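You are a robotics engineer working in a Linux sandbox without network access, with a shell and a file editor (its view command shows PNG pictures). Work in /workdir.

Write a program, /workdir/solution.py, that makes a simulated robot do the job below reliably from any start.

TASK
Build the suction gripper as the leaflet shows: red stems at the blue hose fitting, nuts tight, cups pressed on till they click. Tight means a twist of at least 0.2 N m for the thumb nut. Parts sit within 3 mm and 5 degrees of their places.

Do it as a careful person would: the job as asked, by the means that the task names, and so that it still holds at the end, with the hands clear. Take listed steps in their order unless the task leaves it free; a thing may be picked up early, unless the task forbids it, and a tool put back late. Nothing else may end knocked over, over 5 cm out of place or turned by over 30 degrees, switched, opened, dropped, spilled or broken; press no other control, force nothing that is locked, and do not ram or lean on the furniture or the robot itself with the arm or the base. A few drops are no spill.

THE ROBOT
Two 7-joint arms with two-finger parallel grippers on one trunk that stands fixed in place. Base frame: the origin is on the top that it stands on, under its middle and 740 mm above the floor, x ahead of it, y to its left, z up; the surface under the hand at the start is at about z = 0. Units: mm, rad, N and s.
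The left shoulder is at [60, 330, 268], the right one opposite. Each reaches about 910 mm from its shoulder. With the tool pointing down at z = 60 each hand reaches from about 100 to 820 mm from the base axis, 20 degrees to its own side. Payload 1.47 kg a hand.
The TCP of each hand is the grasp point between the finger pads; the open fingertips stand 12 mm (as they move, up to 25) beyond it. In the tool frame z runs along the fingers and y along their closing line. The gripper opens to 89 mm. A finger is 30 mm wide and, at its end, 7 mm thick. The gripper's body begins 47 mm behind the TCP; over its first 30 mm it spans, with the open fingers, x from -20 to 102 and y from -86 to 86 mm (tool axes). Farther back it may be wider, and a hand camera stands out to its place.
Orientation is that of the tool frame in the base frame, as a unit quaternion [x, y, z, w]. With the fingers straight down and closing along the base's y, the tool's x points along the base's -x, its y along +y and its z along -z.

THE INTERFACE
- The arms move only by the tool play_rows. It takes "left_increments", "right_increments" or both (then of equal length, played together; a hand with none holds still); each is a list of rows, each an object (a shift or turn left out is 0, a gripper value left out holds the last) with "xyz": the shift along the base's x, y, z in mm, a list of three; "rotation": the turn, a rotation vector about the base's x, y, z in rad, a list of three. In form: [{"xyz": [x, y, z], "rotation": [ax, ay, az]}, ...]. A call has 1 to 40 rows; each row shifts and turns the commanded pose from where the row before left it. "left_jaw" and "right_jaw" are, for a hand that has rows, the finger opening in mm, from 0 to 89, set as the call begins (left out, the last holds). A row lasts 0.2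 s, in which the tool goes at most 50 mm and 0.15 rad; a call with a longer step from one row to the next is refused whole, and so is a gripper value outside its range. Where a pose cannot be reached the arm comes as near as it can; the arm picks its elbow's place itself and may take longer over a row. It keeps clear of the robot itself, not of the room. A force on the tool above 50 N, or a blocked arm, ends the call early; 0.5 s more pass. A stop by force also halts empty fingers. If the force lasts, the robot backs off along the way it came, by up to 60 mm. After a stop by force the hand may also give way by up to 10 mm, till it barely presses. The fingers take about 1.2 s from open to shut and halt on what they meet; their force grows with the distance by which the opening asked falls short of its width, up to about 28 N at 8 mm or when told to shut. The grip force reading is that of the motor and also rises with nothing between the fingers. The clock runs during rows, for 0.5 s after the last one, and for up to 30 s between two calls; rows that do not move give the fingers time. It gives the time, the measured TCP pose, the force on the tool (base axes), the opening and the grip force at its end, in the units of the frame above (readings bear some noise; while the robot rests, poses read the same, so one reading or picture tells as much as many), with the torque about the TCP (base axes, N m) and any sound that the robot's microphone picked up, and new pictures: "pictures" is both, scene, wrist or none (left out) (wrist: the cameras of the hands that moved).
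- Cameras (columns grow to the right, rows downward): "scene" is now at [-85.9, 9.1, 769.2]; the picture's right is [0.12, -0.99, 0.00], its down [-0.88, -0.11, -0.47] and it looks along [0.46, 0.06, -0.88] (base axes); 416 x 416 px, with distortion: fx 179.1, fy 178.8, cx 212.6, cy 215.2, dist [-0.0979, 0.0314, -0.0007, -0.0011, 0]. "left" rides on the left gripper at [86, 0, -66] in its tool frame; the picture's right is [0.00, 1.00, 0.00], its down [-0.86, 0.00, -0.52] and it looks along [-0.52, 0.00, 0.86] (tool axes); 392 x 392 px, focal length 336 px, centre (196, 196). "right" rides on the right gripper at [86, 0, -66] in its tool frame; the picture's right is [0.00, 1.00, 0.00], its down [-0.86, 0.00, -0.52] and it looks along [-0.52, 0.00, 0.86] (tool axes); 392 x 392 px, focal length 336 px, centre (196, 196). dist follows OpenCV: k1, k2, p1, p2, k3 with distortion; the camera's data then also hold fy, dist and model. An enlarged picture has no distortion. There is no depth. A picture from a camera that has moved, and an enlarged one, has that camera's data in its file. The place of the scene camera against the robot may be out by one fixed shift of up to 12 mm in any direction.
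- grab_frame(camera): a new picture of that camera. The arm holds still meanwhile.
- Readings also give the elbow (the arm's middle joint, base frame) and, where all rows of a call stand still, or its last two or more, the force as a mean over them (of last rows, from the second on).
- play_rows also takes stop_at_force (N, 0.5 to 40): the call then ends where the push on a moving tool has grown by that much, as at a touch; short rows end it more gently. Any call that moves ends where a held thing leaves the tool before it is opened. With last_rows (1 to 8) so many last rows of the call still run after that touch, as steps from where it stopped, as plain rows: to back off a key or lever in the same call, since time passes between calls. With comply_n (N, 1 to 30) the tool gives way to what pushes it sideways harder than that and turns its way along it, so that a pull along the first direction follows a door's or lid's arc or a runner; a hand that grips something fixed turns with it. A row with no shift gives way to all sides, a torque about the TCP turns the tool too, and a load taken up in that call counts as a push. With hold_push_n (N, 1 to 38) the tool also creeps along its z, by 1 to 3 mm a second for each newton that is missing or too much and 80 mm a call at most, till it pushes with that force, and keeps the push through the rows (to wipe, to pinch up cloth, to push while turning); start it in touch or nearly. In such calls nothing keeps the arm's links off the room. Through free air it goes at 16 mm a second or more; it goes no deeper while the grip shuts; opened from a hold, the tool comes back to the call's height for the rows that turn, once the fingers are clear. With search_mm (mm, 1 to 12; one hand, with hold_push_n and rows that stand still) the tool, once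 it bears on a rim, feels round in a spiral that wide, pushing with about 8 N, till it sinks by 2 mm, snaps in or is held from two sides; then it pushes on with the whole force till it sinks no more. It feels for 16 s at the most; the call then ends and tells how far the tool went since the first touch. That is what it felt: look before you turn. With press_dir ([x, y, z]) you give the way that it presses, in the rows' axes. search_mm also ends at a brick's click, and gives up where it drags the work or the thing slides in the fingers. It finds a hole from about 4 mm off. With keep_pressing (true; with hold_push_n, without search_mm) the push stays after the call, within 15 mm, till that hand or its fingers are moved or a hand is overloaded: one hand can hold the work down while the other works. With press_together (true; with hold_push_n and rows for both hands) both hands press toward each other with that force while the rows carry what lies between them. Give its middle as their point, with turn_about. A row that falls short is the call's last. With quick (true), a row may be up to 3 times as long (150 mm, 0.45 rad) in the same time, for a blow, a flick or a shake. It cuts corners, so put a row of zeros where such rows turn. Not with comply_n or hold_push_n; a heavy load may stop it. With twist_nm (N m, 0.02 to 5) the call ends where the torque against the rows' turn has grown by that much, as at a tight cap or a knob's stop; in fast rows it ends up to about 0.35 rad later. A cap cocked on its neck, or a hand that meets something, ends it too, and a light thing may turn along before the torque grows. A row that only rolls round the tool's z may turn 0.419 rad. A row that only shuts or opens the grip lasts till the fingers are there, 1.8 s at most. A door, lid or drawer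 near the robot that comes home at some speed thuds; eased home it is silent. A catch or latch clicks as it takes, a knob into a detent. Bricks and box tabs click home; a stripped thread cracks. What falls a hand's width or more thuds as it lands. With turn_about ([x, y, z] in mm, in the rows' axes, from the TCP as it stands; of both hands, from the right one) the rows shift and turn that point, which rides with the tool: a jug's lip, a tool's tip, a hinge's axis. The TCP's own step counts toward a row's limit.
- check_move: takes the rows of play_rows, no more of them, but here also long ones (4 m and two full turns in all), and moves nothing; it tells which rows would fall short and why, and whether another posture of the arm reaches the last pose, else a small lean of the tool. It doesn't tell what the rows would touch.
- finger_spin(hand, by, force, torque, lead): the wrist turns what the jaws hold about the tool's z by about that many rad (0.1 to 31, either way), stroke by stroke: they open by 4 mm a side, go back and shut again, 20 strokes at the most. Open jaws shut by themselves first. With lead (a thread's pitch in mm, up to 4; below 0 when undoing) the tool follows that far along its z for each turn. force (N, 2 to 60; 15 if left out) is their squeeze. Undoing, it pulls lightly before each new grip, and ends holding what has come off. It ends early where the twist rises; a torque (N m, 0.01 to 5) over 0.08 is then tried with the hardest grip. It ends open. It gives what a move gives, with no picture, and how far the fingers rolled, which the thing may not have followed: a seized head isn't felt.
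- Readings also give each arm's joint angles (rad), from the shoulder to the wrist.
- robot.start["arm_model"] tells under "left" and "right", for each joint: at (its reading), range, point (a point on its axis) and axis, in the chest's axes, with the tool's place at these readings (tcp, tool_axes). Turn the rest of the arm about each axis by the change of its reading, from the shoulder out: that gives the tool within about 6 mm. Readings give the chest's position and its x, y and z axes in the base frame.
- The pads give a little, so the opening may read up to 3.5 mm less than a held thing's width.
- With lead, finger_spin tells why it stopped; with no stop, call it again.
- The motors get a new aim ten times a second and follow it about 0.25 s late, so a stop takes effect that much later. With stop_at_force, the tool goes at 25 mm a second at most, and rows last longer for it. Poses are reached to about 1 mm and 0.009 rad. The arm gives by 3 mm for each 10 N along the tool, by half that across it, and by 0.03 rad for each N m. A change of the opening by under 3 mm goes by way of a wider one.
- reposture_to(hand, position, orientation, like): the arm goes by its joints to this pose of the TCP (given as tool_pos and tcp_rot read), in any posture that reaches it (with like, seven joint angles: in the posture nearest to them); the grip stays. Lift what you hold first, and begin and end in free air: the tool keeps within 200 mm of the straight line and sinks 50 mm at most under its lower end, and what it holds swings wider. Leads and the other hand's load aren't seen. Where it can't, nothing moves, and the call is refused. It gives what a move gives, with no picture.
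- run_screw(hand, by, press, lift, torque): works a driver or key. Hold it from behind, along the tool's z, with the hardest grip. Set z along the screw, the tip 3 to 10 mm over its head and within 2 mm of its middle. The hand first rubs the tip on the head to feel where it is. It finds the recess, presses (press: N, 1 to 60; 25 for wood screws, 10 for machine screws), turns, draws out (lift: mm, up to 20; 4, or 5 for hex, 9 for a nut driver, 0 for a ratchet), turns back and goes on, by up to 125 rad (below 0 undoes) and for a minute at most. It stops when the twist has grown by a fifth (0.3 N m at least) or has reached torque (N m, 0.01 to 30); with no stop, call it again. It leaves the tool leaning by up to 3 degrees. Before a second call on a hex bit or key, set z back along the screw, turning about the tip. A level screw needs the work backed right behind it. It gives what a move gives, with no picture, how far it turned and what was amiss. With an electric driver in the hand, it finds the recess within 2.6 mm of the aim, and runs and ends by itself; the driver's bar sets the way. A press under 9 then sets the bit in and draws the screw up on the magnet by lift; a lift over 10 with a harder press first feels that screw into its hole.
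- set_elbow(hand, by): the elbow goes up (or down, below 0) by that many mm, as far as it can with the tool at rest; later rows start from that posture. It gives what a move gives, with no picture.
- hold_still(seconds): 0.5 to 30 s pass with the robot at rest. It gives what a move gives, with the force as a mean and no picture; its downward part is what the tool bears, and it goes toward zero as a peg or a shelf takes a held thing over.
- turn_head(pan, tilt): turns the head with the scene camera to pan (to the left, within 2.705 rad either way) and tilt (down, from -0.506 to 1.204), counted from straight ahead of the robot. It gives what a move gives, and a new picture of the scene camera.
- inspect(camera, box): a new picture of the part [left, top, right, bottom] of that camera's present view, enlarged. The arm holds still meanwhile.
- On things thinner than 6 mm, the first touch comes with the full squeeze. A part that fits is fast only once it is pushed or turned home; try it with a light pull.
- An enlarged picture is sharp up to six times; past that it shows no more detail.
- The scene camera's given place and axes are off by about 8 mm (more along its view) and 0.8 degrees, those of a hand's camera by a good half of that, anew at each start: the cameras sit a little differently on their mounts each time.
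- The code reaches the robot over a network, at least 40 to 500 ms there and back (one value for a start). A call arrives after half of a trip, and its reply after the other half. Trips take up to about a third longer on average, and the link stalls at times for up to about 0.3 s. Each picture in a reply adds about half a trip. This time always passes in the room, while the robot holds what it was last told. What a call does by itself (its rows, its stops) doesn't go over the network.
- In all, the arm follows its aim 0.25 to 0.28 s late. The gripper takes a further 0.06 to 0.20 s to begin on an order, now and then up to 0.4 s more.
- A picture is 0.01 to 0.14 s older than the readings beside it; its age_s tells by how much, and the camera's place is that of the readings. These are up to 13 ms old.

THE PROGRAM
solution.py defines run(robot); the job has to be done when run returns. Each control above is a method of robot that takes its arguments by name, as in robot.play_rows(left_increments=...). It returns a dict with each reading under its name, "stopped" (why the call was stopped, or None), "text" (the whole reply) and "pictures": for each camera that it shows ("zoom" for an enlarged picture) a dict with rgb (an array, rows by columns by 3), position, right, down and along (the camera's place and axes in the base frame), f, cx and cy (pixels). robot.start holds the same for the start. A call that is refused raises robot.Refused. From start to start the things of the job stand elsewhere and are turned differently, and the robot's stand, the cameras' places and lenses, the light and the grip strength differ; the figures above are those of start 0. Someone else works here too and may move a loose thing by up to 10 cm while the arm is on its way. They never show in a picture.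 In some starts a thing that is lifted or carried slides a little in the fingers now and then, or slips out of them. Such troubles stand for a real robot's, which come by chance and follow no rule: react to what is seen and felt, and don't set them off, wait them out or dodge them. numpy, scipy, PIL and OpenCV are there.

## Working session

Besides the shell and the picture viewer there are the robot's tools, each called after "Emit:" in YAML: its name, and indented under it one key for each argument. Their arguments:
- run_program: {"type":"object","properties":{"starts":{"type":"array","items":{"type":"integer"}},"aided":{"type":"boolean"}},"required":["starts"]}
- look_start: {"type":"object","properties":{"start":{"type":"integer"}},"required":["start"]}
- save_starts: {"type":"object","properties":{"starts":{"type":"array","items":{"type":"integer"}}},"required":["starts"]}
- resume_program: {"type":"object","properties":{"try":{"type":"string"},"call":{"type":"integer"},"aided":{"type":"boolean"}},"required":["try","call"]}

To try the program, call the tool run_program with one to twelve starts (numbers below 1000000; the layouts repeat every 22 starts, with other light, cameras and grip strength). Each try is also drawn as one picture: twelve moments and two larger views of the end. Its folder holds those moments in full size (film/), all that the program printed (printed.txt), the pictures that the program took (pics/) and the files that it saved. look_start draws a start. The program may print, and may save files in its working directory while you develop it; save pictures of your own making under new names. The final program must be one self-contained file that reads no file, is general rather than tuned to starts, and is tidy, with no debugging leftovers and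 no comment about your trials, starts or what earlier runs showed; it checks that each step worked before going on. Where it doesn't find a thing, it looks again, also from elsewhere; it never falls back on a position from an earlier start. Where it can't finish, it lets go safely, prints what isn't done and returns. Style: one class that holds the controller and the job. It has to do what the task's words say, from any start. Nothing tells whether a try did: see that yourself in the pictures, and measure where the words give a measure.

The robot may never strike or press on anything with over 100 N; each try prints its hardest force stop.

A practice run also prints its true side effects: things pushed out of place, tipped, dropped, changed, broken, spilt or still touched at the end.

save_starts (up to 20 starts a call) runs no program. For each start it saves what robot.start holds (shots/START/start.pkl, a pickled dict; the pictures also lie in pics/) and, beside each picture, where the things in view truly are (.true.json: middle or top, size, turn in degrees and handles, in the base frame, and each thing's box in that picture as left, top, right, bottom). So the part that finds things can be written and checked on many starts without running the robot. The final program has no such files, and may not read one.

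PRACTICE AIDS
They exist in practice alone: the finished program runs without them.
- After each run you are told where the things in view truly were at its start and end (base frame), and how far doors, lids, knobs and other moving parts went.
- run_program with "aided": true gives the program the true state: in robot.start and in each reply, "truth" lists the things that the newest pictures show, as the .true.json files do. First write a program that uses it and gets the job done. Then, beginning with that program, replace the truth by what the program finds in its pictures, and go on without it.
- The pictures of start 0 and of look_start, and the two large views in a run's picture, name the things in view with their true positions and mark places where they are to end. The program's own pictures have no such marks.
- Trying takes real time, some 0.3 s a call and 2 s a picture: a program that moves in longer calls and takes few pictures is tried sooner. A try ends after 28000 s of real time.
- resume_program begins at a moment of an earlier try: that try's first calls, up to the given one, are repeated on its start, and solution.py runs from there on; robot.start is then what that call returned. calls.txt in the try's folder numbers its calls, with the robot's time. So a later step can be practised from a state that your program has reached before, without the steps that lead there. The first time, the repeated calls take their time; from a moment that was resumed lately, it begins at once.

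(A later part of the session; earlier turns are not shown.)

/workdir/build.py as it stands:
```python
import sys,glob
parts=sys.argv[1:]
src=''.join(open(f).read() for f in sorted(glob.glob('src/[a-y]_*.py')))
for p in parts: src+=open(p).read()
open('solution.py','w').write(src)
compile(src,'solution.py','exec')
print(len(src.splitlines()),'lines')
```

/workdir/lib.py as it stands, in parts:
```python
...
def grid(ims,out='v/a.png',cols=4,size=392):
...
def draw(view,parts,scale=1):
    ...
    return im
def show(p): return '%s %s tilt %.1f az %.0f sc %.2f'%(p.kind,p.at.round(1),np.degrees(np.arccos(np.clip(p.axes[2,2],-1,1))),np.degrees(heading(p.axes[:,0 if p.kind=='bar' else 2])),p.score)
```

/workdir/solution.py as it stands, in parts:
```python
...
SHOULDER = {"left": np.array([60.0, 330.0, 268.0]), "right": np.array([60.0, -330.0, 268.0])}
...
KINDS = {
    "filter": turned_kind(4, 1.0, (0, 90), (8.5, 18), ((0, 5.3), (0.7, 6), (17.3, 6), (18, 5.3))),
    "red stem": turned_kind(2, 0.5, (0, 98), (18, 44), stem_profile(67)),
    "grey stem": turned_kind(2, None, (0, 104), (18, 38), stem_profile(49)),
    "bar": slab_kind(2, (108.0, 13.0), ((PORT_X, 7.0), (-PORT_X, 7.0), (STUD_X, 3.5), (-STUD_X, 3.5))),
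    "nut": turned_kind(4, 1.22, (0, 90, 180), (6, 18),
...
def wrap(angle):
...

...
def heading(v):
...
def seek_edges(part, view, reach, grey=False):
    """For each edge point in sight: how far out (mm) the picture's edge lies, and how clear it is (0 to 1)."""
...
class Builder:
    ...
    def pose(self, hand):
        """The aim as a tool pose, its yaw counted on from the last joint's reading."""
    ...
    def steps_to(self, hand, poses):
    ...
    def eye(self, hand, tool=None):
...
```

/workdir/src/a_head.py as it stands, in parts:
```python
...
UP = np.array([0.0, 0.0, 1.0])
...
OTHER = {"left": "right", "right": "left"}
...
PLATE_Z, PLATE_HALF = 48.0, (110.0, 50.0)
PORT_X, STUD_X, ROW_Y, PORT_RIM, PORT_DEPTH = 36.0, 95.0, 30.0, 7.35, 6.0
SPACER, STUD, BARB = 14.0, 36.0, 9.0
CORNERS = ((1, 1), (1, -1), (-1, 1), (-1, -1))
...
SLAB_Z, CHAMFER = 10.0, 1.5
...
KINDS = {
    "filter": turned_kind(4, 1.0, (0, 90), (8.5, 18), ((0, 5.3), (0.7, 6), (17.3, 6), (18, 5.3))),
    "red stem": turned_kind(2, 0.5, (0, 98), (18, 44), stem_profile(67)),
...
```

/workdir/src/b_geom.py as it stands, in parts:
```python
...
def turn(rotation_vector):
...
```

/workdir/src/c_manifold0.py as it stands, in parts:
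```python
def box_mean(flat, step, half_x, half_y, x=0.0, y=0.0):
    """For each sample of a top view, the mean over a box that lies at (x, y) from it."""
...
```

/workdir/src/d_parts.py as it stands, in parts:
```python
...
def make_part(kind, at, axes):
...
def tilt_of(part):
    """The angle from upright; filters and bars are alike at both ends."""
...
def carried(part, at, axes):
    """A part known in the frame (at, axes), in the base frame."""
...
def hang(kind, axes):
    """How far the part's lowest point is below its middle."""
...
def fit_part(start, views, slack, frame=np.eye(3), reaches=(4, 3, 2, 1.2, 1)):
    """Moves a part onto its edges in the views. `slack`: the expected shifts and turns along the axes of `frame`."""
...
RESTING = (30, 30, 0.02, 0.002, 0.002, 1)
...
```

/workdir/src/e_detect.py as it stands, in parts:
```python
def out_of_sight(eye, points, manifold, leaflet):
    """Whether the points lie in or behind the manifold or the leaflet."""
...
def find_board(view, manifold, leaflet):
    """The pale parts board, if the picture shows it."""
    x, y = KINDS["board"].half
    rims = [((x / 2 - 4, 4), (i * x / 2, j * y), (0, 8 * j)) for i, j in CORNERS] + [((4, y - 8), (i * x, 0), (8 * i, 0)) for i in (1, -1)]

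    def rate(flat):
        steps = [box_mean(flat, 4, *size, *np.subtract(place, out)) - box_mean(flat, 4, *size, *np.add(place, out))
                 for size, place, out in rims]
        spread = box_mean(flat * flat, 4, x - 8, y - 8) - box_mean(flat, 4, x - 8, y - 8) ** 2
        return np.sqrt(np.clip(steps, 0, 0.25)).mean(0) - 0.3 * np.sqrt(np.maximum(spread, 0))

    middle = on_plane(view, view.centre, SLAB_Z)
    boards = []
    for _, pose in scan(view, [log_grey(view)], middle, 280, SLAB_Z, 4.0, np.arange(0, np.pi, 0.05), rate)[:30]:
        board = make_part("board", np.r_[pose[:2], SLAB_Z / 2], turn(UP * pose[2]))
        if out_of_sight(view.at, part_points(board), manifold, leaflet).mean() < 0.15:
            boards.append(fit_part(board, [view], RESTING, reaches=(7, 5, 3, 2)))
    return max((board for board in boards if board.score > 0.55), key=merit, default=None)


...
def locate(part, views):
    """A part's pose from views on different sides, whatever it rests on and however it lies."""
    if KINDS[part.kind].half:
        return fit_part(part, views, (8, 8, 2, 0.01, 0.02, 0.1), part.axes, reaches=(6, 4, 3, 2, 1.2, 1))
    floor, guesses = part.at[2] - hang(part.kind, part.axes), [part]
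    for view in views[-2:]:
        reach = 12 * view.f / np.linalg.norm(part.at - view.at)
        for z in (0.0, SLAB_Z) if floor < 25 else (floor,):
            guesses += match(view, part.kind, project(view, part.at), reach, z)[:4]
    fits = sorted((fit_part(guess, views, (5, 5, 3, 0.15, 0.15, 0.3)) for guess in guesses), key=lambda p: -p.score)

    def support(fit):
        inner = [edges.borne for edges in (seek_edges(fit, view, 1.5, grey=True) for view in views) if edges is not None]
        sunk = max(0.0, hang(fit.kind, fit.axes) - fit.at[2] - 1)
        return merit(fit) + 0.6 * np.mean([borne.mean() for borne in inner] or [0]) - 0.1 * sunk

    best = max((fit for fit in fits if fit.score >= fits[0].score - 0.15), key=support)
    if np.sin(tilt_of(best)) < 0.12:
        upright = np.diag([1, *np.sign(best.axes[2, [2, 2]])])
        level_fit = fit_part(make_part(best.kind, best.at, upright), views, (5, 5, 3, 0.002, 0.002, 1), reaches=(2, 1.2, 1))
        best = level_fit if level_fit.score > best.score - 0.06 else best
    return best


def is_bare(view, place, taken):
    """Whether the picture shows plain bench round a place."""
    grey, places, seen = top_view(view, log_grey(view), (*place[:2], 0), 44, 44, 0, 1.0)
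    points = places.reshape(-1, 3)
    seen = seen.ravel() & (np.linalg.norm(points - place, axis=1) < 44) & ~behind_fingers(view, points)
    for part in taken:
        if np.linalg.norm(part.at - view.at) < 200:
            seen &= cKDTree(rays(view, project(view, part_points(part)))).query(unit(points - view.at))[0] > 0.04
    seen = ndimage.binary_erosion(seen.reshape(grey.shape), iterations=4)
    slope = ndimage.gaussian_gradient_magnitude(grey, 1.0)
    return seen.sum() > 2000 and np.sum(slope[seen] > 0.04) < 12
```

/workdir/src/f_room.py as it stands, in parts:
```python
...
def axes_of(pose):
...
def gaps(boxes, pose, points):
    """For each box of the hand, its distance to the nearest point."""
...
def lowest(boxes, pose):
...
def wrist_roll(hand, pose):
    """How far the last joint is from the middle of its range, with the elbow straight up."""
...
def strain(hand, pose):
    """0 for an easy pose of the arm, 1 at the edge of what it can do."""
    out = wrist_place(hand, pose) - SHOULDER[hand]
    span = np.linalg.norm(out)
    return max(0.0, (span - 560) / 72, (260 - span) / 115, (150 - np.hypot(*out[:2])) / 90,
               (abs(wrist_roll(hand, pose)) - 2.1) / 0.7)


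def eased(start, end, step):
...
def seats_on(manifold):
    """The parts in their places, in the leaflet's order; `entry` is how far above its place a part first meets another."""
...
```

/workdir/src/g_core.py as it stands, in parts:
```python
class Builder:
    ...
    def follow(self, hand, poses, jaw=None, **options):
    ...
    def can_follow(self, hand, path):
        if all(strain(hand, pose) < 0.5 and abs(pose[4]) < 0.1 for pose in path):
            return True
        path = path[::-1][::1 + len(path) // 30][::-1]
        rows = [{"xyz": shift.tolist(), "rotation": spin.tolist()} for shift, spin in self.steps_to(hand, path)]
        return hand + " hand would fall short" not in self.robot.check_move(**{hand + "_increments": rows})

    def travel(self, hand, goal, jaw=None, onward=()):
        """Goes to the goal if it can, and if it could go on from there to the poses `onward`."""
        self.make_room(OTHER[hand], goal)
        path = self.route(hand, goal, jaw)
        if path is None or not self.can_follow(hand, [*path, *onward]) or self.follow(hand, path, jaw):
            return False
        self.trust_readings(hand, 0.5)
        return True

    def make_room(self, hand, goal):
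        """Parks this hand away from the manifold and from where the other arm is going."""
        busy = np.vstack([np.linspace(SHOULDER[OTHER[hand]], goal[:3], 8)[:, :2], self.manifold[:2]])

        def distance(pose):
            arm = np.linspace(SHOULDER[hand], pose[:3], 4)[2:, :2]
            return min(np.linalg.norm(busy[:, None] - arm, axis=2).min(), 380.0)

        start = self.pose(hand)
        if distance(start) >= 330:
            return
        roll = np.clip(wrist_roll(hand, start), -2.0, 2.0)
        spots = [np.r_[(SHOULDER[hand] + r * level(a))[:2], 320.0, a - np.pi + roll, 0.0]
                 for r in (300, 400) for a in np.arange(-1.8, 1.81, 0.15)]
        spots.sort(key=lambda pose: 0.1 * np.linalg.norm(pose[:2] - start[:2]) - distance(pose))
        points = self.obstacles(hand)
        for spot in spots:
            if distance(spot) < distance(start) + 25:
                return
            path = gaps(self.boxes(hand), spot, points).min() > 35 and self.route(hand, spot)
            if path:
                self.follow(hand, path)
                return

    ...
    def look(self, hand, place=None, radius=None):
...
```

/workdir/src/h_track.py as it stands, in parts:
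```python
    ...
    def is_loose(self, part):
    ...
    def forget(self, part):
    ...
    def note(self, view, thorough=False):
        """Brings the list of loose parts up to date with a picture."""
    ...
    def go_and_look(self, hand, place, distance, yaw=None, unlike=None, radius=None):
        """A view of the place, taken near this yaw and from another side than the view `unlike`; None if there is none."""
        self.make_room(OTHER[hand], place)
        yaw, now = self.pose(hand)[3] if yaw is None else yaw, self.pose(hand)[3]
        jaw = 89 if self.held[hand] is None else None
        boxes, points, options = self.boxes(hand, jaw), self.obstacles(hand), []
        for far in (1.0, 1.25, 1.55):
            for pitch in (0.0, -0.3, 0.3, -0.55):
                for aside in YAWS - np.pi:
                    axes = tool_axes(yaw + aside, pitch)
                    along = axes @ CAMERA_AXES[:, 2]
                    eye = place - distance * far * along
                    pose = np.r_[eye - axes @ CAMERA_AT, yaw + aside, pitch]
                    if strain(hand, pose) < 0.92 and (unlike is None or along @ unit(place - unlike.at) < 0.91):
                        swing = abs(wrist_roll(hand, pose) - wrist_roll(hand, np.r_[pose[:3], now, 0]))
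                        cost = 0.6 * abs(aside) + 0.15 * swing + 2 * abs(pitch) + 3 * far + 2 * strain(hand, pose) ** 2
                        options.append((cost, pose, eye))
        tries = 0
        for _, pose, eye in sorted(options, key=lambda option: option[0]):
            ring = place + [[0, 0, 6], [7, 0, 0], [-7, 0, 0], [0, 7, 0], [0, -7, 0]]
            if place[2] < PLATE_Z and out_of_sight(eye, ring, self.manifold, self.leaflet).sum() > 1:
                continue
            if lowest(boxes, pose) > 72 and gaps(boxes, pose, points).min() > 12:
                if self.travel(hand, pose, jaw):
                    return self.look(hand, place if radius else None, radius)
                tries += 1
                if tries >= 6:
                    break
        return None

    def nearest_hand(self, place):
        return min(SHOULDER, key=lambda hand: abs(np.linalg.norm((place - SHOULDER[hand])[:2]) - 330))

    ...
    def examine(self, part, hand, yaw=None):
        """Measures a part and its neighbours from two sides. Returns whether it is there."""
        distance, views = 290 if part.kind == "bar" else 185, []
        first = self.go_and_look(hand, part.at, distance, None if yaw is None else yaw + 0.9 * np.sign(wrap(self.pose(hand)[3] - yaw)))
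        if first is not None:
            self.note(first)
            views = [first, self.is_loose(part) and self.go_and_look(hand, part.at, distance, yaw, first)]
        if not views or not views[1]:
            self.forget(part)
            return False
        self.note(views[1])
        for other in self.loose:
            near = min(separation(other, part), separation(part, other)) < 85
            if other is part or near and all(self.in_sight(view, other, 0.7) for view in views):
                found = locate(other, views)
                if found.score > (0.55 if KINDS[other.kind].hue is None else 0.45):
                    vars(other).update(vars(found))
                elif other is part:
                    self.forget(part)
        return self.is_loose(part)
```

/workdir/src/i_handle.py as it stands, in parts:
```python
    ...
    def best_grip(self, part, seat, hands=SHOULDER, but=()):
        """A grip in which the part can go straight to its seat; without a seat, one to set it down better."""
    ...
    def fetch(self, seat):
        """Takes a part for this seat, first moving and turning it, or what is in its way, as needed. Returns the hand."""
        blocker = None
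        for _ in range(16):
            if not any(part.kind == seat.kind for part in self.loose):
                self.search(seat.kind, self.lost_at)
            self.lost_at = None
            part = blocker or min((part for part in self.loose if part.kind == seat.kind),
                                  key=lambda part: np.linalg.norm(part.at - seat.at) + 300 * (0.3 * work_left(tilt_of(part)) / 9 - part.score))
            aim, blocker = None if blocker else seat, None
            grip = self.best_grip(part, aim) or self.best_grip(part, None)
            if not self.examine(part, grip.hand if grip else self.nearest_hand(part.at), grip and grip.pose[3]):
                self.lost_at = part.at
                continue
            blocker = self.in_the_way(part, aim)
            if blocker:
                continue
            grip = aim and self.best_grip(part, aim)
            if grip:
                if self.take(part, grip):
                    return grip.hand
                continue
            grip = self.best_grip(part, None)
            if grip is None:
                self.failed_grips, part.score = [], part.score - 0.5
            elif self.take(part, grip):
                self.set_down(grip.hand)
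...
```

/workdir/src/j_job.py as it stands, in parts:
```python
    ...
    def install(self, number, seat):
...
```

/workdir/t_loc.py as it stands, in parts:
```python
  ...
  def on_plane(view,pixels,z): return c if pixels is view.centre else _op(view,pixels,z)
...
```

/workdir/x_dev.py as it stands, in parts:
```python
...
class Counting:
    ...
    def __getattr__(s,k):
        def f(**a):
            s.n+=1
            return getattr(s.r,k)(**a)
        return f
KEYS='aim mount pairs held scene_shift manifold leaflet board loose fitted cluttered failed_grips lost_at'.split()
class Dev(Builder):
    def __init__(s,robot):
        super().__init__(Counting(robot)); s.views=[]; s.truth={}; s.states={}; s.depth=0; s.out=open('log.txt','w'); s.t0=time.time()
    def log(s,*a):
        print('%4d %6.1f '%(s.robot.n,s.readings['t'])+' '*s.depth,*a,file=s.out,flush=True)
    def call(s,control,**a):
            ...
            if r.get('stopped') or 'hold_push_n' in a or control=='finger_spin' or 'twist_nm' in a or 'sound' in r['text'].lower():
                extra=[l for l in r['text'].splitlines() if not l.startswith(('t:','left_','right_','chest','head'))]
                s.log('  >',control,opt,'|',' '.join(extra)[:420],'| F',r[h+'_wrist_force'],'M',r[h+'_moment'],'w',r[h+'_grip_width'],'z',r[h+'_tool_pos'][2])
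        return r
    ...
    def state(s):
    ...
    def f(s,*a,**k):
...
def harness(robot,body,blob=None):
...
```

```bash
cd /workdir && cat >> lib.py <<'E'
def load(run):
    D=pickle.load(open(glob.glob('runs/%s*/dev.pkl'%run)[0],'rb')); V=[]
    for d in D['views']:
        v=Record(**d); v.rgb=cv2.imdecode(np.frombuffer(d['jpg'],np.uint8),1).astype(np.float32); v.cache={}; V.append(v)
    return D,V
def label(im,t):
    im=np.ascontiguousarray(np.clip(im,0,255).astype(np.uint8)); cv2.putText(im,t,(4,14),0,.45,(255,255,0),1); return im
def heldof(v):
    return [carried(p,*v.tool) for p in v.held.values() if p] if hasattr(v,'tool') else []
E
cat > pv.py <<'E'
from lib import *
D,V=load(sys.argv[1]); sel=sys.argv[2].split(',')
def ok(v): return any((s.isdigit() and v.n==int(s)) or s==v.why or ('-' in s and int(s.split('-')[0])<=v.n<=int(s.split('-')[1])) for s in sel)
vs=[v for v in V if ok(v)][:16]
cols=int(sys.argv[3]) if len(sys.argv)>3 else 4
grid([label(draw(v,heldof(v)),'%d %s'%(v.n,v.why)) for v in vs],cols=cols,size=int(sys.argv[4]) if len(sys.argv)>4 else 392)
print([(v.n,v.why) for v in vs])
E
python pv.py 009_start0 49,50,69,101,300,80,311,202; python - <<'E'
import os; os.chdir('/workdir')
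from lib import *
D,V=load('009_start0')
v=[v for v in V if v.n==50][0]
import inspect
print(find_board(v,D['m'],D['leaflet']))
b=fit_part(make_part('board',[292,378,5],turn(UP*np.pi/2)),[v],RESTING,reaches=(7,5,3,2)); print(b.at,b.score)
E
```

```text
[(49, 'survey'), (50, 'survey'), (69, 'check_held'), (80, 'is_seated'), (101, 'check_held'), (300, 'check_held'), (311, 'is_seated')]
None
[290.35 377.05   5.  ] 0.7464164179182788
```

View /workdir/v/a.png

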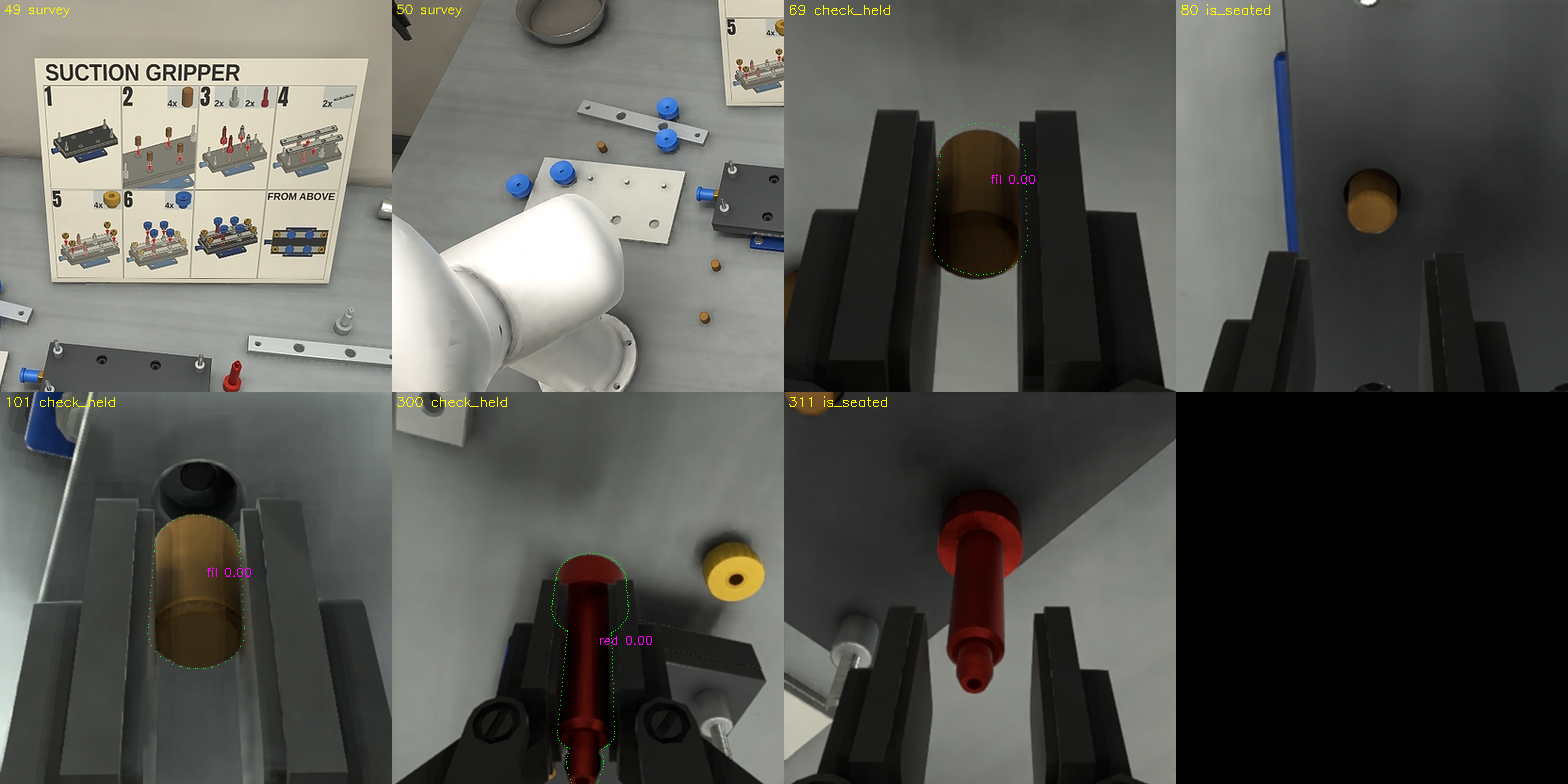

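```bash
cd /workdir && cat > mk.py <<'E'
# usage: mk.py run call body.py  -> solution.py that resumes from a saved state
import sys,glob,pickle,zlib,base64,subprocess
exec(open('lib.py').read())
D=pickle.load(open(glob.glob('runs/%s*/dev.pkl'%sys.argv[1])[0],'rb'))
if len(sys.argv)<3: print(list(D['states'])); sys.exit()
st=[v for k,v in D['states'].items() if k[1]==int(sys.argv[2])][0]
open('x_blob.py','w').write('BLOB=%r\n'%base64.b64encode(zlib.compress(st)).decode())
subprocess.run([sys.executable,'build.py','x_dev.py','x_blob.py',sys.argv[3]])
E
cat > x_b.py <<'E'
def run(robot):
    def body(b):
        print(b.pose('left'),b.pose('right'),b.readings['left_elbow'])
        def chk(h,poses):
            rows=[{"xyz": s.tolist(), "rotation": r.tolist()} for s,r in b.steps_to(h,poses)]
            r=b.robot.check_move(**{h+'_increments':rows}); k=h+' hand would fall short'
            return r['text'] if k in r else None
        h='right'; p0=b.pose(h); first=True
        for x in (100,130,160,200):
            line=''
            for y in (-100,0,60,130,190,250):
                for roll in (-1.5,0,1.5):
                    g=np.array([x,y,33,heading(np.array([x,y,0])-SHOULDER[h])-np.pi+roll,0]); g[3]=p0[3]+wrap(g[3]-p0[3])
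                    hi=np.r_[p0[:2],170,p0[3:]]; mid=np.r_[g[:2],170,g[3:]]
                    t=chk(h,[hi,(hi+mid)/2,mid,g]); line+='.' if t is None else 'X'
                    if t and roll==0: b.log(x,y,roll,t[:330].replace('\n',' '))
                line+=' '
            print(x,line)
    harness(robot,body,BLOB)
E
python mk.py 009_start0 80 x_b.py; sed -n 81,87p runs/009_start0/calls.txt
cat > t_fil.py <<'E'
from lib import *
from scipy.optimize import minimize
D,V=load('009_start0')
vs=[v for v in V if v.n in (69,99,215,181,276)]
tk=[v for v in V if v.why=='take'][:4]
def cost(p):
    c,r,h,c2=p; KINDS['filter'].profile=((0,r-c2),(c,r),(h-c,r),(h,r-c2)); sc=[]
    for v in vs:
        q=heldof(v)[0]; q.axes=np.eye(3); f=fit_part(q,[v],(2,2,.2,.001,.001,1)); e=seek_edges(f,v,1.0); sc.append(np.sum(e.clear*np.minimum(e.offset**2,.25))/e.clear.sum()); 
    return np.mean(sc)**.5
print(cost([.7,6,18,.7]))
for c in (.3,.7,1.,1.3,1.6):
    print(c,[round(cost([c,r,18,c]),3) for r in (5.8,5.9,6,6.1)])
cost([1,6,18,1])
for v in vs+tk[:0]:
    q=heldof(v)[0]; f=fit_part(q,[v],(2,2,2,.2,.2,1)); print(show(f),f.at-q.at)
E
python t_fil.py
```

```text
1746 lines
81 122.1 s play_rows
82 122.9 s play_rows
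83 123.8 s play_rows
84 124.7 s play_rows
85 125.5 s play_rows
86 126.4 s play_rows
87 130.6 s play_rows
0.2154516091174346
0.3 [np.float64(0.277), np.float64(0.307), np.float64(0.322), np.float64(0.331)]
0.7 [np.float64(0.121), np.float64(0.162), np.float64(0.215), np.float64(0.267)]
1.0 [np.float64(0.136), np.float64(0.118), np.float64(0.121), np.float64(0.165)]
1.3 [np.float64(0.254), np.float64(0.215), np.float64(0.163), np.float64(0.147)]
1.6 [np.float64(0.319), np.float64(0.317), np.float64(0.265), np.float64(0.245)]
filter [207.4 191.1  45.7] tilt 0.7 az -11 sc 0.96 [-0.96  0.22  0.34]
filter [379.2 403.   47.2] tilt 1.4 az 40 sc 0.99 [-0.38 -0.15  0.67]
filter [132.3 192.   47.3] tilt 0.6 az 8 sc 0.98 [-0.72  0.59  0.35]
filter [229.1  -7.1  47.5] tilt 1.1 az -120 sc 0.99 [0.48 0.03 0.44]
filter [155.4  27.   48.5] tilt 4.4 az -47 sc 0.98 [-0.12  0.23  0.13]
```

Emit:
resume_program:
  try: "009_start0"
  call: 80
  aided: true

```text
start 0: the program ran to its end; ended at 129 s after 72 calls; force stops 0; side effects: none; picture: runs/010_start0/film.png
truly, at the start (base frame, mm): long stem middle [293.0, -268.0, 34.0], turned -106.0 degrees; long stem middle [338.0, -53.0, 34.0], turned 18.0 degrees; short stem middle [453.0, -208.0, 25.0], turned -21.0 degrees; short stem middle [476.0, -324.0, 25.0], turned 97.0 degrees; clamp bar middle [435.0, 354.0, 5.0], turned -100.0 degrees; clamp bar middle [407.0, -180.0, 5.0], turned -90.0 degrees; thumb nut middle [270.0, -47.0, 9.0], turned -45.0 degrees; thumb nut middle [291.0, -165.0, 9.0], turned -174.0 degrees; thumb nut middle [203.0, -161.0, 9.0], turned -67.0 degrees; suction cup middle [456.0, 315.0, 13.0], turned -63.0 degrees; thumb nut middle [215.0, -360.0, 9.0], turned -101.0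 degrees; suction cup middle [398.0, 303.0, 13.0], turned -29.0 degrees; leaflet middle [602.0, 30.0, 133.0], turned -84.0 degrees; steel parts dish middle [637.0, 540.0, 21.0], turned -90.0 degrees; parts board middle [292.0, 375.0, 9.0], turned -90.0 degrees
truly, at the end (base frame, mm): long stem middle [293.0, -268.0, 34.0], turned -106.0 degrees; long stem middle [338.0, -53.0, 34.0], turned 18.0 degrees; dust filter middle [272.0, 126.0, 50.0], turned 111.0 degrees; short stem middle [453.0, -208.0, 25.0], turned -21.0 degrees; short stem middle [476.0, -324.0, 25.0], turned 97.0 degrees; clamp bar middle [435.0, 354.0, 5.0], turned -100.0 degrees; clamp bar middle [407.0, -180.0, 5.0], turned -90.0 degrees; thumb nut middle [270.0, -47.0, 9.0], turned -45.0 degrees; thumb nut middle [291.0, -165.0, 9.0], turned -174.0 degrees; thumb nut middle [203.0, -161.0, 9.0], turned -67.0 degrees; suction cup middle [456.0, 315.0, 13.0], turned -63.0 degrees; thumb nut middle [215.0, -360.0, 9.0], turned -101.0 degrees; suction cup middle [398.0, 303.0, 13.0], turned -29.0 degrees; parts board middle [292.0, 375.0, 9.0], turned -90.0 degrees; leaflet middle [602.0, 30.0, 133.0], turned -84.0 degrees
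[204.9  702.82 320.01  -1.94  -0.  ] [272.1  125.1  119.2   -1.57   0.07] [26.1, 313.3, 562.1]
100 ... ..X ... .X. XXX XXX 
130 ... ... ... .X. XXX XXX 
160 ... ... ... ... XXX XXX 
200 ... ... ... ... ..X XXX 
fitted 1 real 22
```

```bash
cd /workdir && cut -c1-380 runs/010_start0/log.txt
```

```text
  91  119.4  100 130 0 right hand would fall short: row 3, 4 (row 3: the arm would meet the other arm; short by 66.0 mm and 0.052 rad; another posture of the arm reaches the last pose)
  94  119.4  100 190 0 right hand would fall short: row 3, 4 (row 3: the arm would meet the other arm; short by 90.0 mm and 0.035 rad; no clear posture reaches the last pose from here; it does with the tool turned by [0.192, 0.175, 0.0] rad about the base axes)
  97  119.4  100 250 0 right hand would fall short: row 3, 4 (row 3: the arm would meet the other arm; short by 106.0 mm and 0.052 rad; no clear posture reaches the last pose from here)
 109  119.4  130 130 0 right hand would fall short: row 3, 4 (row 3: the arm would meet the other arm; short by 29.0 mm and 0.035 rad; another posture of the arm reaches the last pose)
 112  119.4  130 190 0 right hand would fall short: row 3, 4 (row 3: the arm would meet the other arm; short by 55.0 mm and 0.052 rad; no clear posture reaches the last pose from here; it does with the tool turned by [0.035, 0.262, 0.0] rad about the base axes)
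 115  119.4  130 250 0 right hand would fall short: row 3, 4 (row 3: the arm would meet the other arm; short by 79.0 mm and 0.052 rad; no clear posture reaches the last pose from here; it does with the tool turned by [0.07, 0.524, 0.0] rad about the base axes)
 130  119.4  160 190 0 right hand would fall short: row 3, 4 (row 3: the arm would meet the other arm; short by 17.0 mm and 0.035 rad; no clear posture reaches the last pose from here; it does with the tool turned by [0.052, 0.262, 0.0] rad about the base axes)
 133  119.4  160 250 0 right hand would fall short: row 3, 4 (row 3: the arm would meet the other arm; short by 61.0 mm and 0.07 rad; no clear posture reaches the last pose from here; it does with the tool turned by [0.052, 0.262, 0.0] rad about the base axes)
 151  119.4  200 250 0 right hand would fall short: row 3, 4 (row 3: the arm would meet the other arm; short by 31.0 mm and 0.052 rad; no clear posture reaches the last pose from here; it does with the tool turned by [0.07, 0.262, 0.0] rad about the base axes)
```

```bash
cd /workdir && cat > ed.py <<'E'
def edit(path):
    global s,P
    P='/workdir/'+path; s=open(P).read()
def done(): open(P,'w').write(s)
def rep(a,b):
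    global s
    assert s.count(a)==1,(s.count(a),a)
    s=s.replace(a,b); done()
def between(a,b,new):
    global s
    i=s.index(a); j=s.index(b,i) if b else len(s)
    s=s[:i]+new+s[j:]; done()
E
python - <<'E'
from ed import *
edit('src/a_head.py')
rep('((0, 5.3), (0.7, 6), (17.3, 6), (18, 5.3))','((0, 5), (1, 5.95), (17, 5.95), (18, 5))')
rep('7.35, 6.0','7.35, 7.0')
rep('(8.5, 18)','(9, 18)')
edit('src/f_room.py')
rep('''    span = np.linalg.norm(out)
    return max(0.0, (span - 560) / 72, (260 - span) / 115, (150 - np.hypot(*out[:2])) / 90,
               (abs(wrist_roll(hand, pose)) - 2.1) / 0.7)''','''    span = np.linalg.norm(out)
    ends = pose[:3] + np.array([[0, 0, -200], [110, 0, -80]]) @ axes_of(pose).T
    body, camera = np.linalg.norm((ends - SHOULDER[OTHER[hand]])[:, :2], axis=1)
    return max(0.0, (span - 560) / 72, (260 - span) / 115, (150 - np.hypot(*out[:2])) / 90,
               (abs(wrist_roll(hand, pose)) - 2.1) / 0.7, (260 - body) / 65, (200 - camera) / 65)''')
edit('src/g_core.py')
rep('''        if all(strain(hand, pose) < 0.5 and abs(pose[4]) < 0.1 for pose in path):
            return True
''','')
rep('''        if path is None or not self.can_follow(hand, [*path, *onward]) or self.follow(hand, path, jaw):''','''        if not path or not self.can_follow(hand, [*path, *onward]) or self.follow(hand, path, jaw):''')
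rep('''            if path:
                self.follow(hand, path)''','''            if path and self.can_follow(hand, path):
                self.follow(hand, path)''')
edit('src/e_detect.py')
between('    if np.sin(tilt_of(best)) < 0.12:','def is_bare','''    if np.sin(tilt_of(best)) < 0.2:
        upright = make_part(best.kind, best.at, np.diag([1, *np.sign(best.axes[2, [2, 2]])]))
        upright = fit_part(upright, views, (5, 5, 3, 0.002, 0.002, 1), reaches=(2, 1.2, 1))
        best = upright if upright.score > best.score - 0.1 else best
    for z in (0.0, SLAB_Z, PLATE_Z):
        if abs(best.at[2] - hang(best.kind, best.axes) - z) < 1.8:
            best.at[2] = z + hang(best.kind, best.axes)
            best = fit_part(best, views, RESTING, reaches=(1.2, 1))
    return best


''')
between('    def rate(flat):\n        steps','    middle = on_plane(view, view.centre','''    def rate(flat):
        steps = [box_mean(flat, 4, *size, *np.subtract(place, out)) - box_mean(flat, 4, *size, *np.add(place, out))
                 for size, place, out in rims]
        slope = np.hypot(*np.gradient(flat))
        return np.sqrt(np.clip(steps, 0, 0.15)).mean(0) * (1.3 - box_mean(np.minimum(slope / 0.06, 1), 4, x - 12, y - 12))

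''')
rep('(0, 8 * j)) for i, j in CORNERS] + [((4, y - 8), (i * x, 0), (8 * i, 0)) for i in (1, -1)]','(0, 4 * j)) for i, j in CORNERS]\n    rims += [((0, y / 2 - 4), (i * x, j * y / 2), (4 * i, 0)) for i, j in CORNERS]')
rep('rims = [((x / 2 - 4, 4),','rims = [((x / 2 - 4, 0),')
rep('rate)[:30]','rate)[:60]')
edit('src/h_track.py')
between('        tries = 0\n','    def nearest_hand','''        failed = []
        for _, pose, eye in sorted(options, key=lambda option: option[0]):
            ring = place + [[0, 0, 6], [7, 0, 0], [-7, 0, 0], [0, 7, 0], [0, -7, 0]]
            if place[2] < PLATE_Z and out_of_sight(eye, ring, self.manifold, self.leaflet).sum() > 1:
                continue
            if len(failed) < 8 and all(np.linalg.norm(eye - other) > 60 for other in failed):
                if lowest(boxes, pose) > 72 and gaps(boxes, pose, points).min() > 12:
                    if self.travel(hand, pose, jaw):
                        return self.look(hand, place if radius else None, radius)
                    failed.append(eye)
        return None

''')
between('        distance, views = 290','        for other in self.loose:\n            near','''        distance, views = 290 if part.kind == "bar" else 185, []
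        yaws = [None, None] if yaw is None else [yaw + 0.9 * np.sign(wrap(self.pose(hand)[3] - yaw)), yaw]
        for yaw in yaws:
            unlike = views[0] if views else None
            view = self.go_and_look(hand, part.at, distance, yaw, unlike) or self.go_and_look(OTHER[hand], part.at, distance, None, unlike)
            if view is None:
                self.forget(part)
            else:
                self.note(view)
            if not self.is_loose(part):
                return False
            views.append(view)
''')
edit('src/i_handle.py')
rep('        blocker = None\n        for _ in range(16):','        blocker = examined = None\n        for _ in range(24):')
rep('''            grip = self.best_grip(part, aim) or self.best_grip(part, None)
            if not self.examine(part, grip.hand if grip else self.nearest_hand(part.at), grip and grip.pose[3]):
                self.lost_at = part.at
                continue
''','''            if part is not examined or part.error > 1:
                grip, examined = self.best_grip(part, aim) or self.best_grip(part, None), part
                if not self.examine(part, grip.hand if grip else self.nearest_hand(part.at), grip and grip.pose[3]):
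                    self.lost_at = part.at
                    continue
''')
edit('x_dev.py')
rep('''            s.n+=1
            return getattr(s.r,k)(**a)''','''            s.n+=1
            r=getattr(s.r,k)(**a)
            if k=='check_move' and 'fall short' in r['text']: s.log('  check:',r['text'][r['text'].find('('):][:150])
            return r''')
rep("s.t0=time.time()\n","s.t0=time.time(); s.robot.log=s.log\n")
rep("extra=[l for l in r['text'].splitlines() if not l.startswith(('t:','left_','right_','chest','head'))]","extra=[l.split('; the commanded')[0] for l in r['text'].splitlines() if not l.startswith(('t:','left_','right_','chest','head','left joints','right joints'))]")
E
python - <<'E'
import os; os.chdir('/workdir')
from lib import *
D,V=load('009_start0')
v=[v for v in V if v.n==50][0]
t=time.time(); b=find_board(v,D['m'],D['leaflet']); print(b and (b.at,b.score),time.time()-t)
E
cat > x_b.py <<'E'
def run(robot):
    def body(b):
        seats=seats_on(b.manifold)
        for n in b.fitted: b.fitted[n]=seats[n]
        for n,seat in list(enumerate(seats))[len(b.fitted):10]: b.install(n,seat)
        b.states[('end',b.robot.n)]=b.state()
    harness(robot,body,BLOB)
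E
python mk.py 009_start0 287 x_b.py
```

```text
None 0.6025679111480713
1744 lines
```

Emit:
resume_program:
  try: "009_start0"
  call: 287
  aided: true

```text
start 0: the program ran to its end; ended at 850 s after 245 calls; force stops 0; side effects: none; picture: runs/011_start0/film.png
truly, at the start (base frame, mm): long stem middle [293.0, -268.0, 34.0], turned -106.0 degrees; long stem middle [338.0, -53.0, 34.0], turned 18.0 degrees; short stem middle [453.0, -208.0, 25.0], turned -21.0 degrees; short stem middle [476.0, -324.0, 25.0], turned 97.0 degrees; clamp bar middle [435.0, 354.0, 5.0], turned -100.0 degrees; clamp bar middle [407.0, -180.0, 5.0], turned -90.0 degrees; thumb nut middle [270.0, -47.0, 9.0], turned -45.0 degrees; thumb nut middle [291.0, -165.0, 9.0], turned -174.0 degrees; thumb nut middle [203.0, -161.0, 9.0], turned -67.0 degrees; suction cup middle [456.0, 315.0, 13.0], turned -63.0 degrees; thumb nut middle [215.0, -360.0, 9.0], turned -101.0 degrees; suction cup middle [398.0, 303.0, 13.0], turned -29.0 degrees; leaflet middle [602.0, 30.0, 133.0], turned -84.0 degrees; steel parts dish middle [637.0, 540.0, 21.0], turned -90.0 degrees; parts board middle [292.0, 375.0, 9.0], turned -90.0 degrees
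truly, at the end (base frame, mm): long stem middle [332.0, 126.0, 82.0], turned -77.0 degrees; long stem middle [272.0, 127.0, 82.0], turned 49.0 degrees; short stem middle [272.0, 55.0, 73.0], turned 24.0 degrees; short stem middle [332.0, 54.0, 73.0], turned 157.0 degrees; clamp bar middle [332.0, 90.0, 67.0], turned -91.0 degrees; clamp bar middle [272.0, 91.0, 67.0], turned 90.0 degrees; thumb nut middle [270.0, -47.0, 9.0], turned -45.0 degrees; thumb nut middle [291.0, -165.0, 9.0], turned -174.0 degrees; suction cup middle [317.0, 437.0, 23.0], turned 101.0 degrees; thumb nut middle [203.0, -161.0, 9.0], turned -67.0 degrees; suction cup middle [424.0, 89.0, 13.0], turned -108.0 degrees; thumb nut middle [215.0, -360.0, 9.0], turned -101.0 degrees; suction cup middle [424.0, -91.0, 13.0], turned -74.0 degrees; leaflet middle [602.0, 30.0, 133.0], turned -84.0 degrees; parts board middle [292.0, 375.0, 9.0], turned -90.0 degrees; rusty roller middle [294.0, -825.0, 28.0], turned 0.0 degrees
fitted 10 real 460
```

```bash
cd /workdir && cut -c1-260 runs/011_start0/log.txt; python pv.py 011_start0 is_seated,check_held >/dev/null; tail -1 runs/011_start0/calls.txt;  head -2 runs/011_start0/calls.txt
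```

```text
 287  461.6  install 4 red stem [271.7 126.3  81.5] T0 s0.00 real 0
 295  474.2   examine -> True right red stem [338.4 -52.5  33.5] T0 s0.81 true-err [ 0.4  0.5 -0.5] T0
 304  487.8    check_held -> at [-0.27 -0.16  9.34] axis [ 0.01 -0.   -1.  ] s0.67 true-err [-0.   0.2 -0.4] T0
 304  487.8   take -> True right pose [338.4  -52.5   43.25   1.83   0.  ] jaw 28 cost 0.9 w 12.7
 307  491.8    check_held -> at [-0.26 -0.26  9.34] axis [ 0.01 -0.   -1.  ] s0.70 true-err [ 0.1  0.7 -0.3] T0
 310  495.6   bring -> True [-0.53 -0.42 12.66]
 311  498.4      > play_rows {'stop_at_force': 4.0} | stopped in row 10 (right hand): the force on the tool changed by as much as was asked | F [-1.2, -0.1, -0.2] M [0.0, 0.05, -0.01] w 12.7 z 91.1
 312  499.9      > play_rows {'hold_push_n': 8} |  | F [-0.4, -1.5, 7.2] M [-0.04, 0.06, 0.02] w 12.7 z 90.9
 312  499.9   put_in -> True [0.16 1.2  0.06]
 316  503.6   is_seated -> True true-err [-0.3 -0.7 -0.5] T0
 316  503.6  install 5 red stem [331.7 126.2  81.5] T0 s0.00 real 49
 324  524.0   examine -> True left red stem [ 292.5 -268.1   33.5] T0 s0.80 true-err [-0.5 -0.1 -0.5] T0
 333  536.2    check_held -> at [ 0.83  0.07 10.36] axis [ 0.  0. -1.] s0.59 true-err [-1.5  0.6  0.5] T0
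 333  536.2   take -> True left pose [ 292.49 -268.15   43.25    2.88    0.  ] jaw 28 cost 1.5 w 12.9
 336  542.1    check_held -> at [ 0.86  0.11 10.37] axis [-0.  0. -1.] s0.56 true-err [-1.1 -0.8  0. ] T0
 339  545.9   bring -> True [ 0.26 -0.74 13.03]
 340  548.7      > play_rows {'stop_at_force': 4.0} | stopped in row 11 (left hand): the force on the tool changed by as much as was asked | F [-0.2, 0.2, 0.4] M [0.01, -0.04, -0.01] w 12.9 z 91.9
 341  550.2      > play_rows {'hold_push_n': 8} |  | F [-1.7, 0.4, 5.2] M [0.01, 0.05, 0.01] w 12.9 z 91.9
 341  550.2   put_in -> True [ 0.48 -0.76  0.03]
 345  553.9   is_seated -> True true-err [-1.3  0.2 -0.5] T0
 345  553.9  install 6 grey stem [271.7  54.3  72.5] T0 s0.00 real 126
 354  577.5   examine -> True right grey stem [ 453.  -208.3   24.5] T0 s0.82 true-err [-0.  -0.3 -0.5] T0
 363  588.8    check_held -> at [-0.81 -0.23 18.05] axis [ 0.01 -0.   -1.  ] s0.93 true-err [0.4 0.4 0.3] T0
 363  588.8   take -> True right pose [ 452.98 -208.29   43.25    1.57    0.  ] jaw 28 cost 0.8 w 12.9
 366  593.7    check_held -> at [-0.81 -0.34 18.06] axis [ 0.01 -0.   -1.  ] s0.91 true-err [-0.1  0.6  0.2] T0
 369  597.5   bring -> True [ 0.55  0.68 12.83]
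 370  600.4      > play_rows {'stop_at_force': 4.0} | stopped in row 10 (right hand): the force on the tool changed by as much as was asked | F [0.1, -0.1, 0.9] M [0.02, 0.02, 0.01] w 12.9 z 90.9
 371  601.9      > play_rows {'hold_push_n': 8} |  | F [-1.0, -1.7, 7.5] M [-0.04, 0.08, 0.02] w 12.9 z 90.8
 371  601.9   put_in -> True [0.87 0.85 0.23]
 375  605.6   is_seated -> True true-err [-1.3 -0.7 -0.5] T0
 375  605.6  install 7 grey stem [331.7  54.2  72.5] T0 s0.00 real 189
 381  612.7      check: (row 6: the arm would meet the robot's body; short by 7.0 mm and 0.017 rad; another posture of the arm reaches the last pose)
 383  618.8   examine -> False left grey stem [276.3 193.    9.7] T104 s0.56 true-err [  3.3 138.  -63.3] T0
 389  625.1   examine -> True right grey stem [ 476.7 -324.3   24.5] T0 s0.83 true-err [ 0.7 -0.3 -0.5] T0
 398  636.4    check_held -> at [ 0.91 -0.24 19.69] axis [-0.   -0.01 -1.  ] s0.91 true-err [ 0.8  0.7 -0.3] T0
 398  636.4   take -> True right pose [ 476.75 -324.26   43.25    1.31    0.  ] jaw 28 cost 0.8 w 12.9
 401  641.6    check_held -> at [ 0.94 -0.37 19.68] axis [-0.   -0.01 -1.  ] s0.91 true-err [-0.4  0.8  0.4] T0
 404  645.4   bring -> True [-0.2  -0.42 12.12]
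 406  649.5      > play_rows {'hold_push_n': 8} |  | F [-1.0, -1.6, 7.1] M [-0.04, 0.01, -0.03] w 12.9 z 92.4
 406  649.5   put_in -> True [0.55 0.5  0.23]
 410  653.0   is_seated -> True true-err [-0.3  0.2 -0.5] T0
 410  653.0  install 8 bar [271.7  90.3  67. ] T0 s0.00 real 240
 416  660.6   examine -> True right bar [ 406.7 -179.8    5.2] T0 s0.77 true-err [-0.3  0.2  0.2] T0
 425  671.5    check_held -> at [-0.19 -0.26 21.56] axis [-0.01  0.   -1.  ] s0.77 true-err [-0.1  1.1  0.3] T0
 425  671.5   take -> True right pose [ 406.68 -179.77   26.85    1.57    0.  ] jaw 41 cost 0.8 w 25.8
 428  678.5    check_held -> at [-0.24 -0.33 21.69] axis [-0.01  0.   -1.  ] s0.85 true-err [-0.9 -0.1  0.1] T0
 431  682.3   bring -> True [ 0.13  0.13 53.81]
 432  690.7      > play_rows {'stop_at_force': 4.0} | stopped in row 38 (right hand): the force on the tool changed by as much as was asked | F [-0.9, -0.6, -0.6] M [0.16, -0.03, 0.04] w 25.8 z 89.2
 433  692.2      > play_rows {'hold_push_n': 8} |  | F [-1.3, -4.2, 5.9] M [-0.05, 0.05, -0.05] w 25.8 z 89.1
 433  692.2   put_in -> True [-0.24  0.16  0.41]
 437  696.3   is_seated -> True true-err [-0.3 -0.7  0. ] T0
 437  696.3  install 9 bar [331.7  90.2  67. ] T0 s0.00 real 283
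 445  707.3   examine -> True left bar [434.7 354.    4.4] T0 s0.76 true-err [-0.3  0.  -0.6] T0
 451  718.1   examine -> True left cup [397.5 302.6  13. ] T0 s0.96 true-err [-0.5 -0.4 -0. ] T0
 460  732.3    check_held -> at [ 8.54  0.29 22.8 ] axis [-0.01 -0.01 -1.  ] s0.89 true-err [-1.9  0.5 -1. ] T2
 460  732.3   take -> True left pose [388.8  304.97  35.74   2.88   0.  ] jaw 49 cost 1.6 w 32.8
 460  732.3   set_down left
 468  742.6    check_held -> at [ 8.54  0.35 22.73] axis [-0.01 -0.01 -1.  ] s0.89 true-err [-1.   1.3 -1.3] T2
 473  749.9   set_down -> cup [422.8 -89.2  13.1] T0 s0.00 pitch -0.00
 479  759.5   examine -> True left bar [434.6 353.8   4.3] T0 s0.74 true-err [-0.4 -0.2 -0.7] T0
 485  768.7   examine -> True left cup [456.4 314.9  13. ] T0 s0.95 true-err [ 0.4 -0.1 -0. ] T0
 494  780.4    check_held -> at [-11.16   0.06  23.4 ] axis [-0.02 -0.   -1.  ] s0.91 true-err [-1.5 -0.3 -1.2] T0
 494  780.4   take -> True left pose [465.13 312.56  35.74   2.88   0.  ] jaw 49 cost 1.7 w 32.5
 494  780.4   set_down left
 500  788.1    check_held -> at [-11.1    0.06  23.42] axis [-0.02 -0.   -1.  ] s0.89 true-err [-0.4  1.8 -1. ] T0
 502  792.0      > play_rows {'stop_at_force': 2} | stopped in row 7 (left hand): the force on the tool changed by as much as was asked | F [1.0, 0.0, 0.0] M [-0.01, 0.01, -0.02] w 32.5 z 35.6
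 505  795.6   set_down -> cup [422.4  90.7  13.2] T1 s0.00 pitch 0.00
 511  802.2   examine -> True left bar [434.7 354.8   4.1] T1 s0.81 true-err [-0.3  0.8 -0.9] T0
 520  813.5    check_held -> at [-0.19  0.02 21.51] axis [ 0.01  0.01 -1.  ] s0.87 true-err [ 0.5  1.2 -0.7] T0
 520  813.5   take -> True left pose [434.64 354.76  26.47   1.4    0.  ] jaw 41 cost 0.8 w 25.9
 523  817.6    check_held -> at [-0.36  0.04 21.43] axis [ 0.01  0.01 -1.  ] s0.90 true-err [0.4 1.8 0.1] T0
 526  821.4   bring -> True [-0.56 -0.7  53.67]
 527  827.2      > play_rows {'stop_at_force': 4.0} | stopped in row 26 (left hand): the force on the tool changed by as much as was asked | F [0.3, 3.3, -1.4] M [0.07, -0.01, -0.02] w 25.9 z 107.8
 528  846.3      > play_rows {'hold_push_n': 8, 'search_mm': 3} | the left tool went since the first touch: [0.2, 1.6, -2.4] stopped in row 4 (left hand): it sank and bears again, or is held from two sides | F [-0.2, -0.2, 0.5] M [0.03, 0.01, 0.45] w 25.9 z 85
 528  846.3   put_in -> True [ 0.27  1.92 -2.63]
 532  850.0   is_seated -> True true-err [-0.3  0.2  0. ] T0
532 850.1 s grab_frame
1 3.1 s play_rows
2 4.9 s play_rows
```

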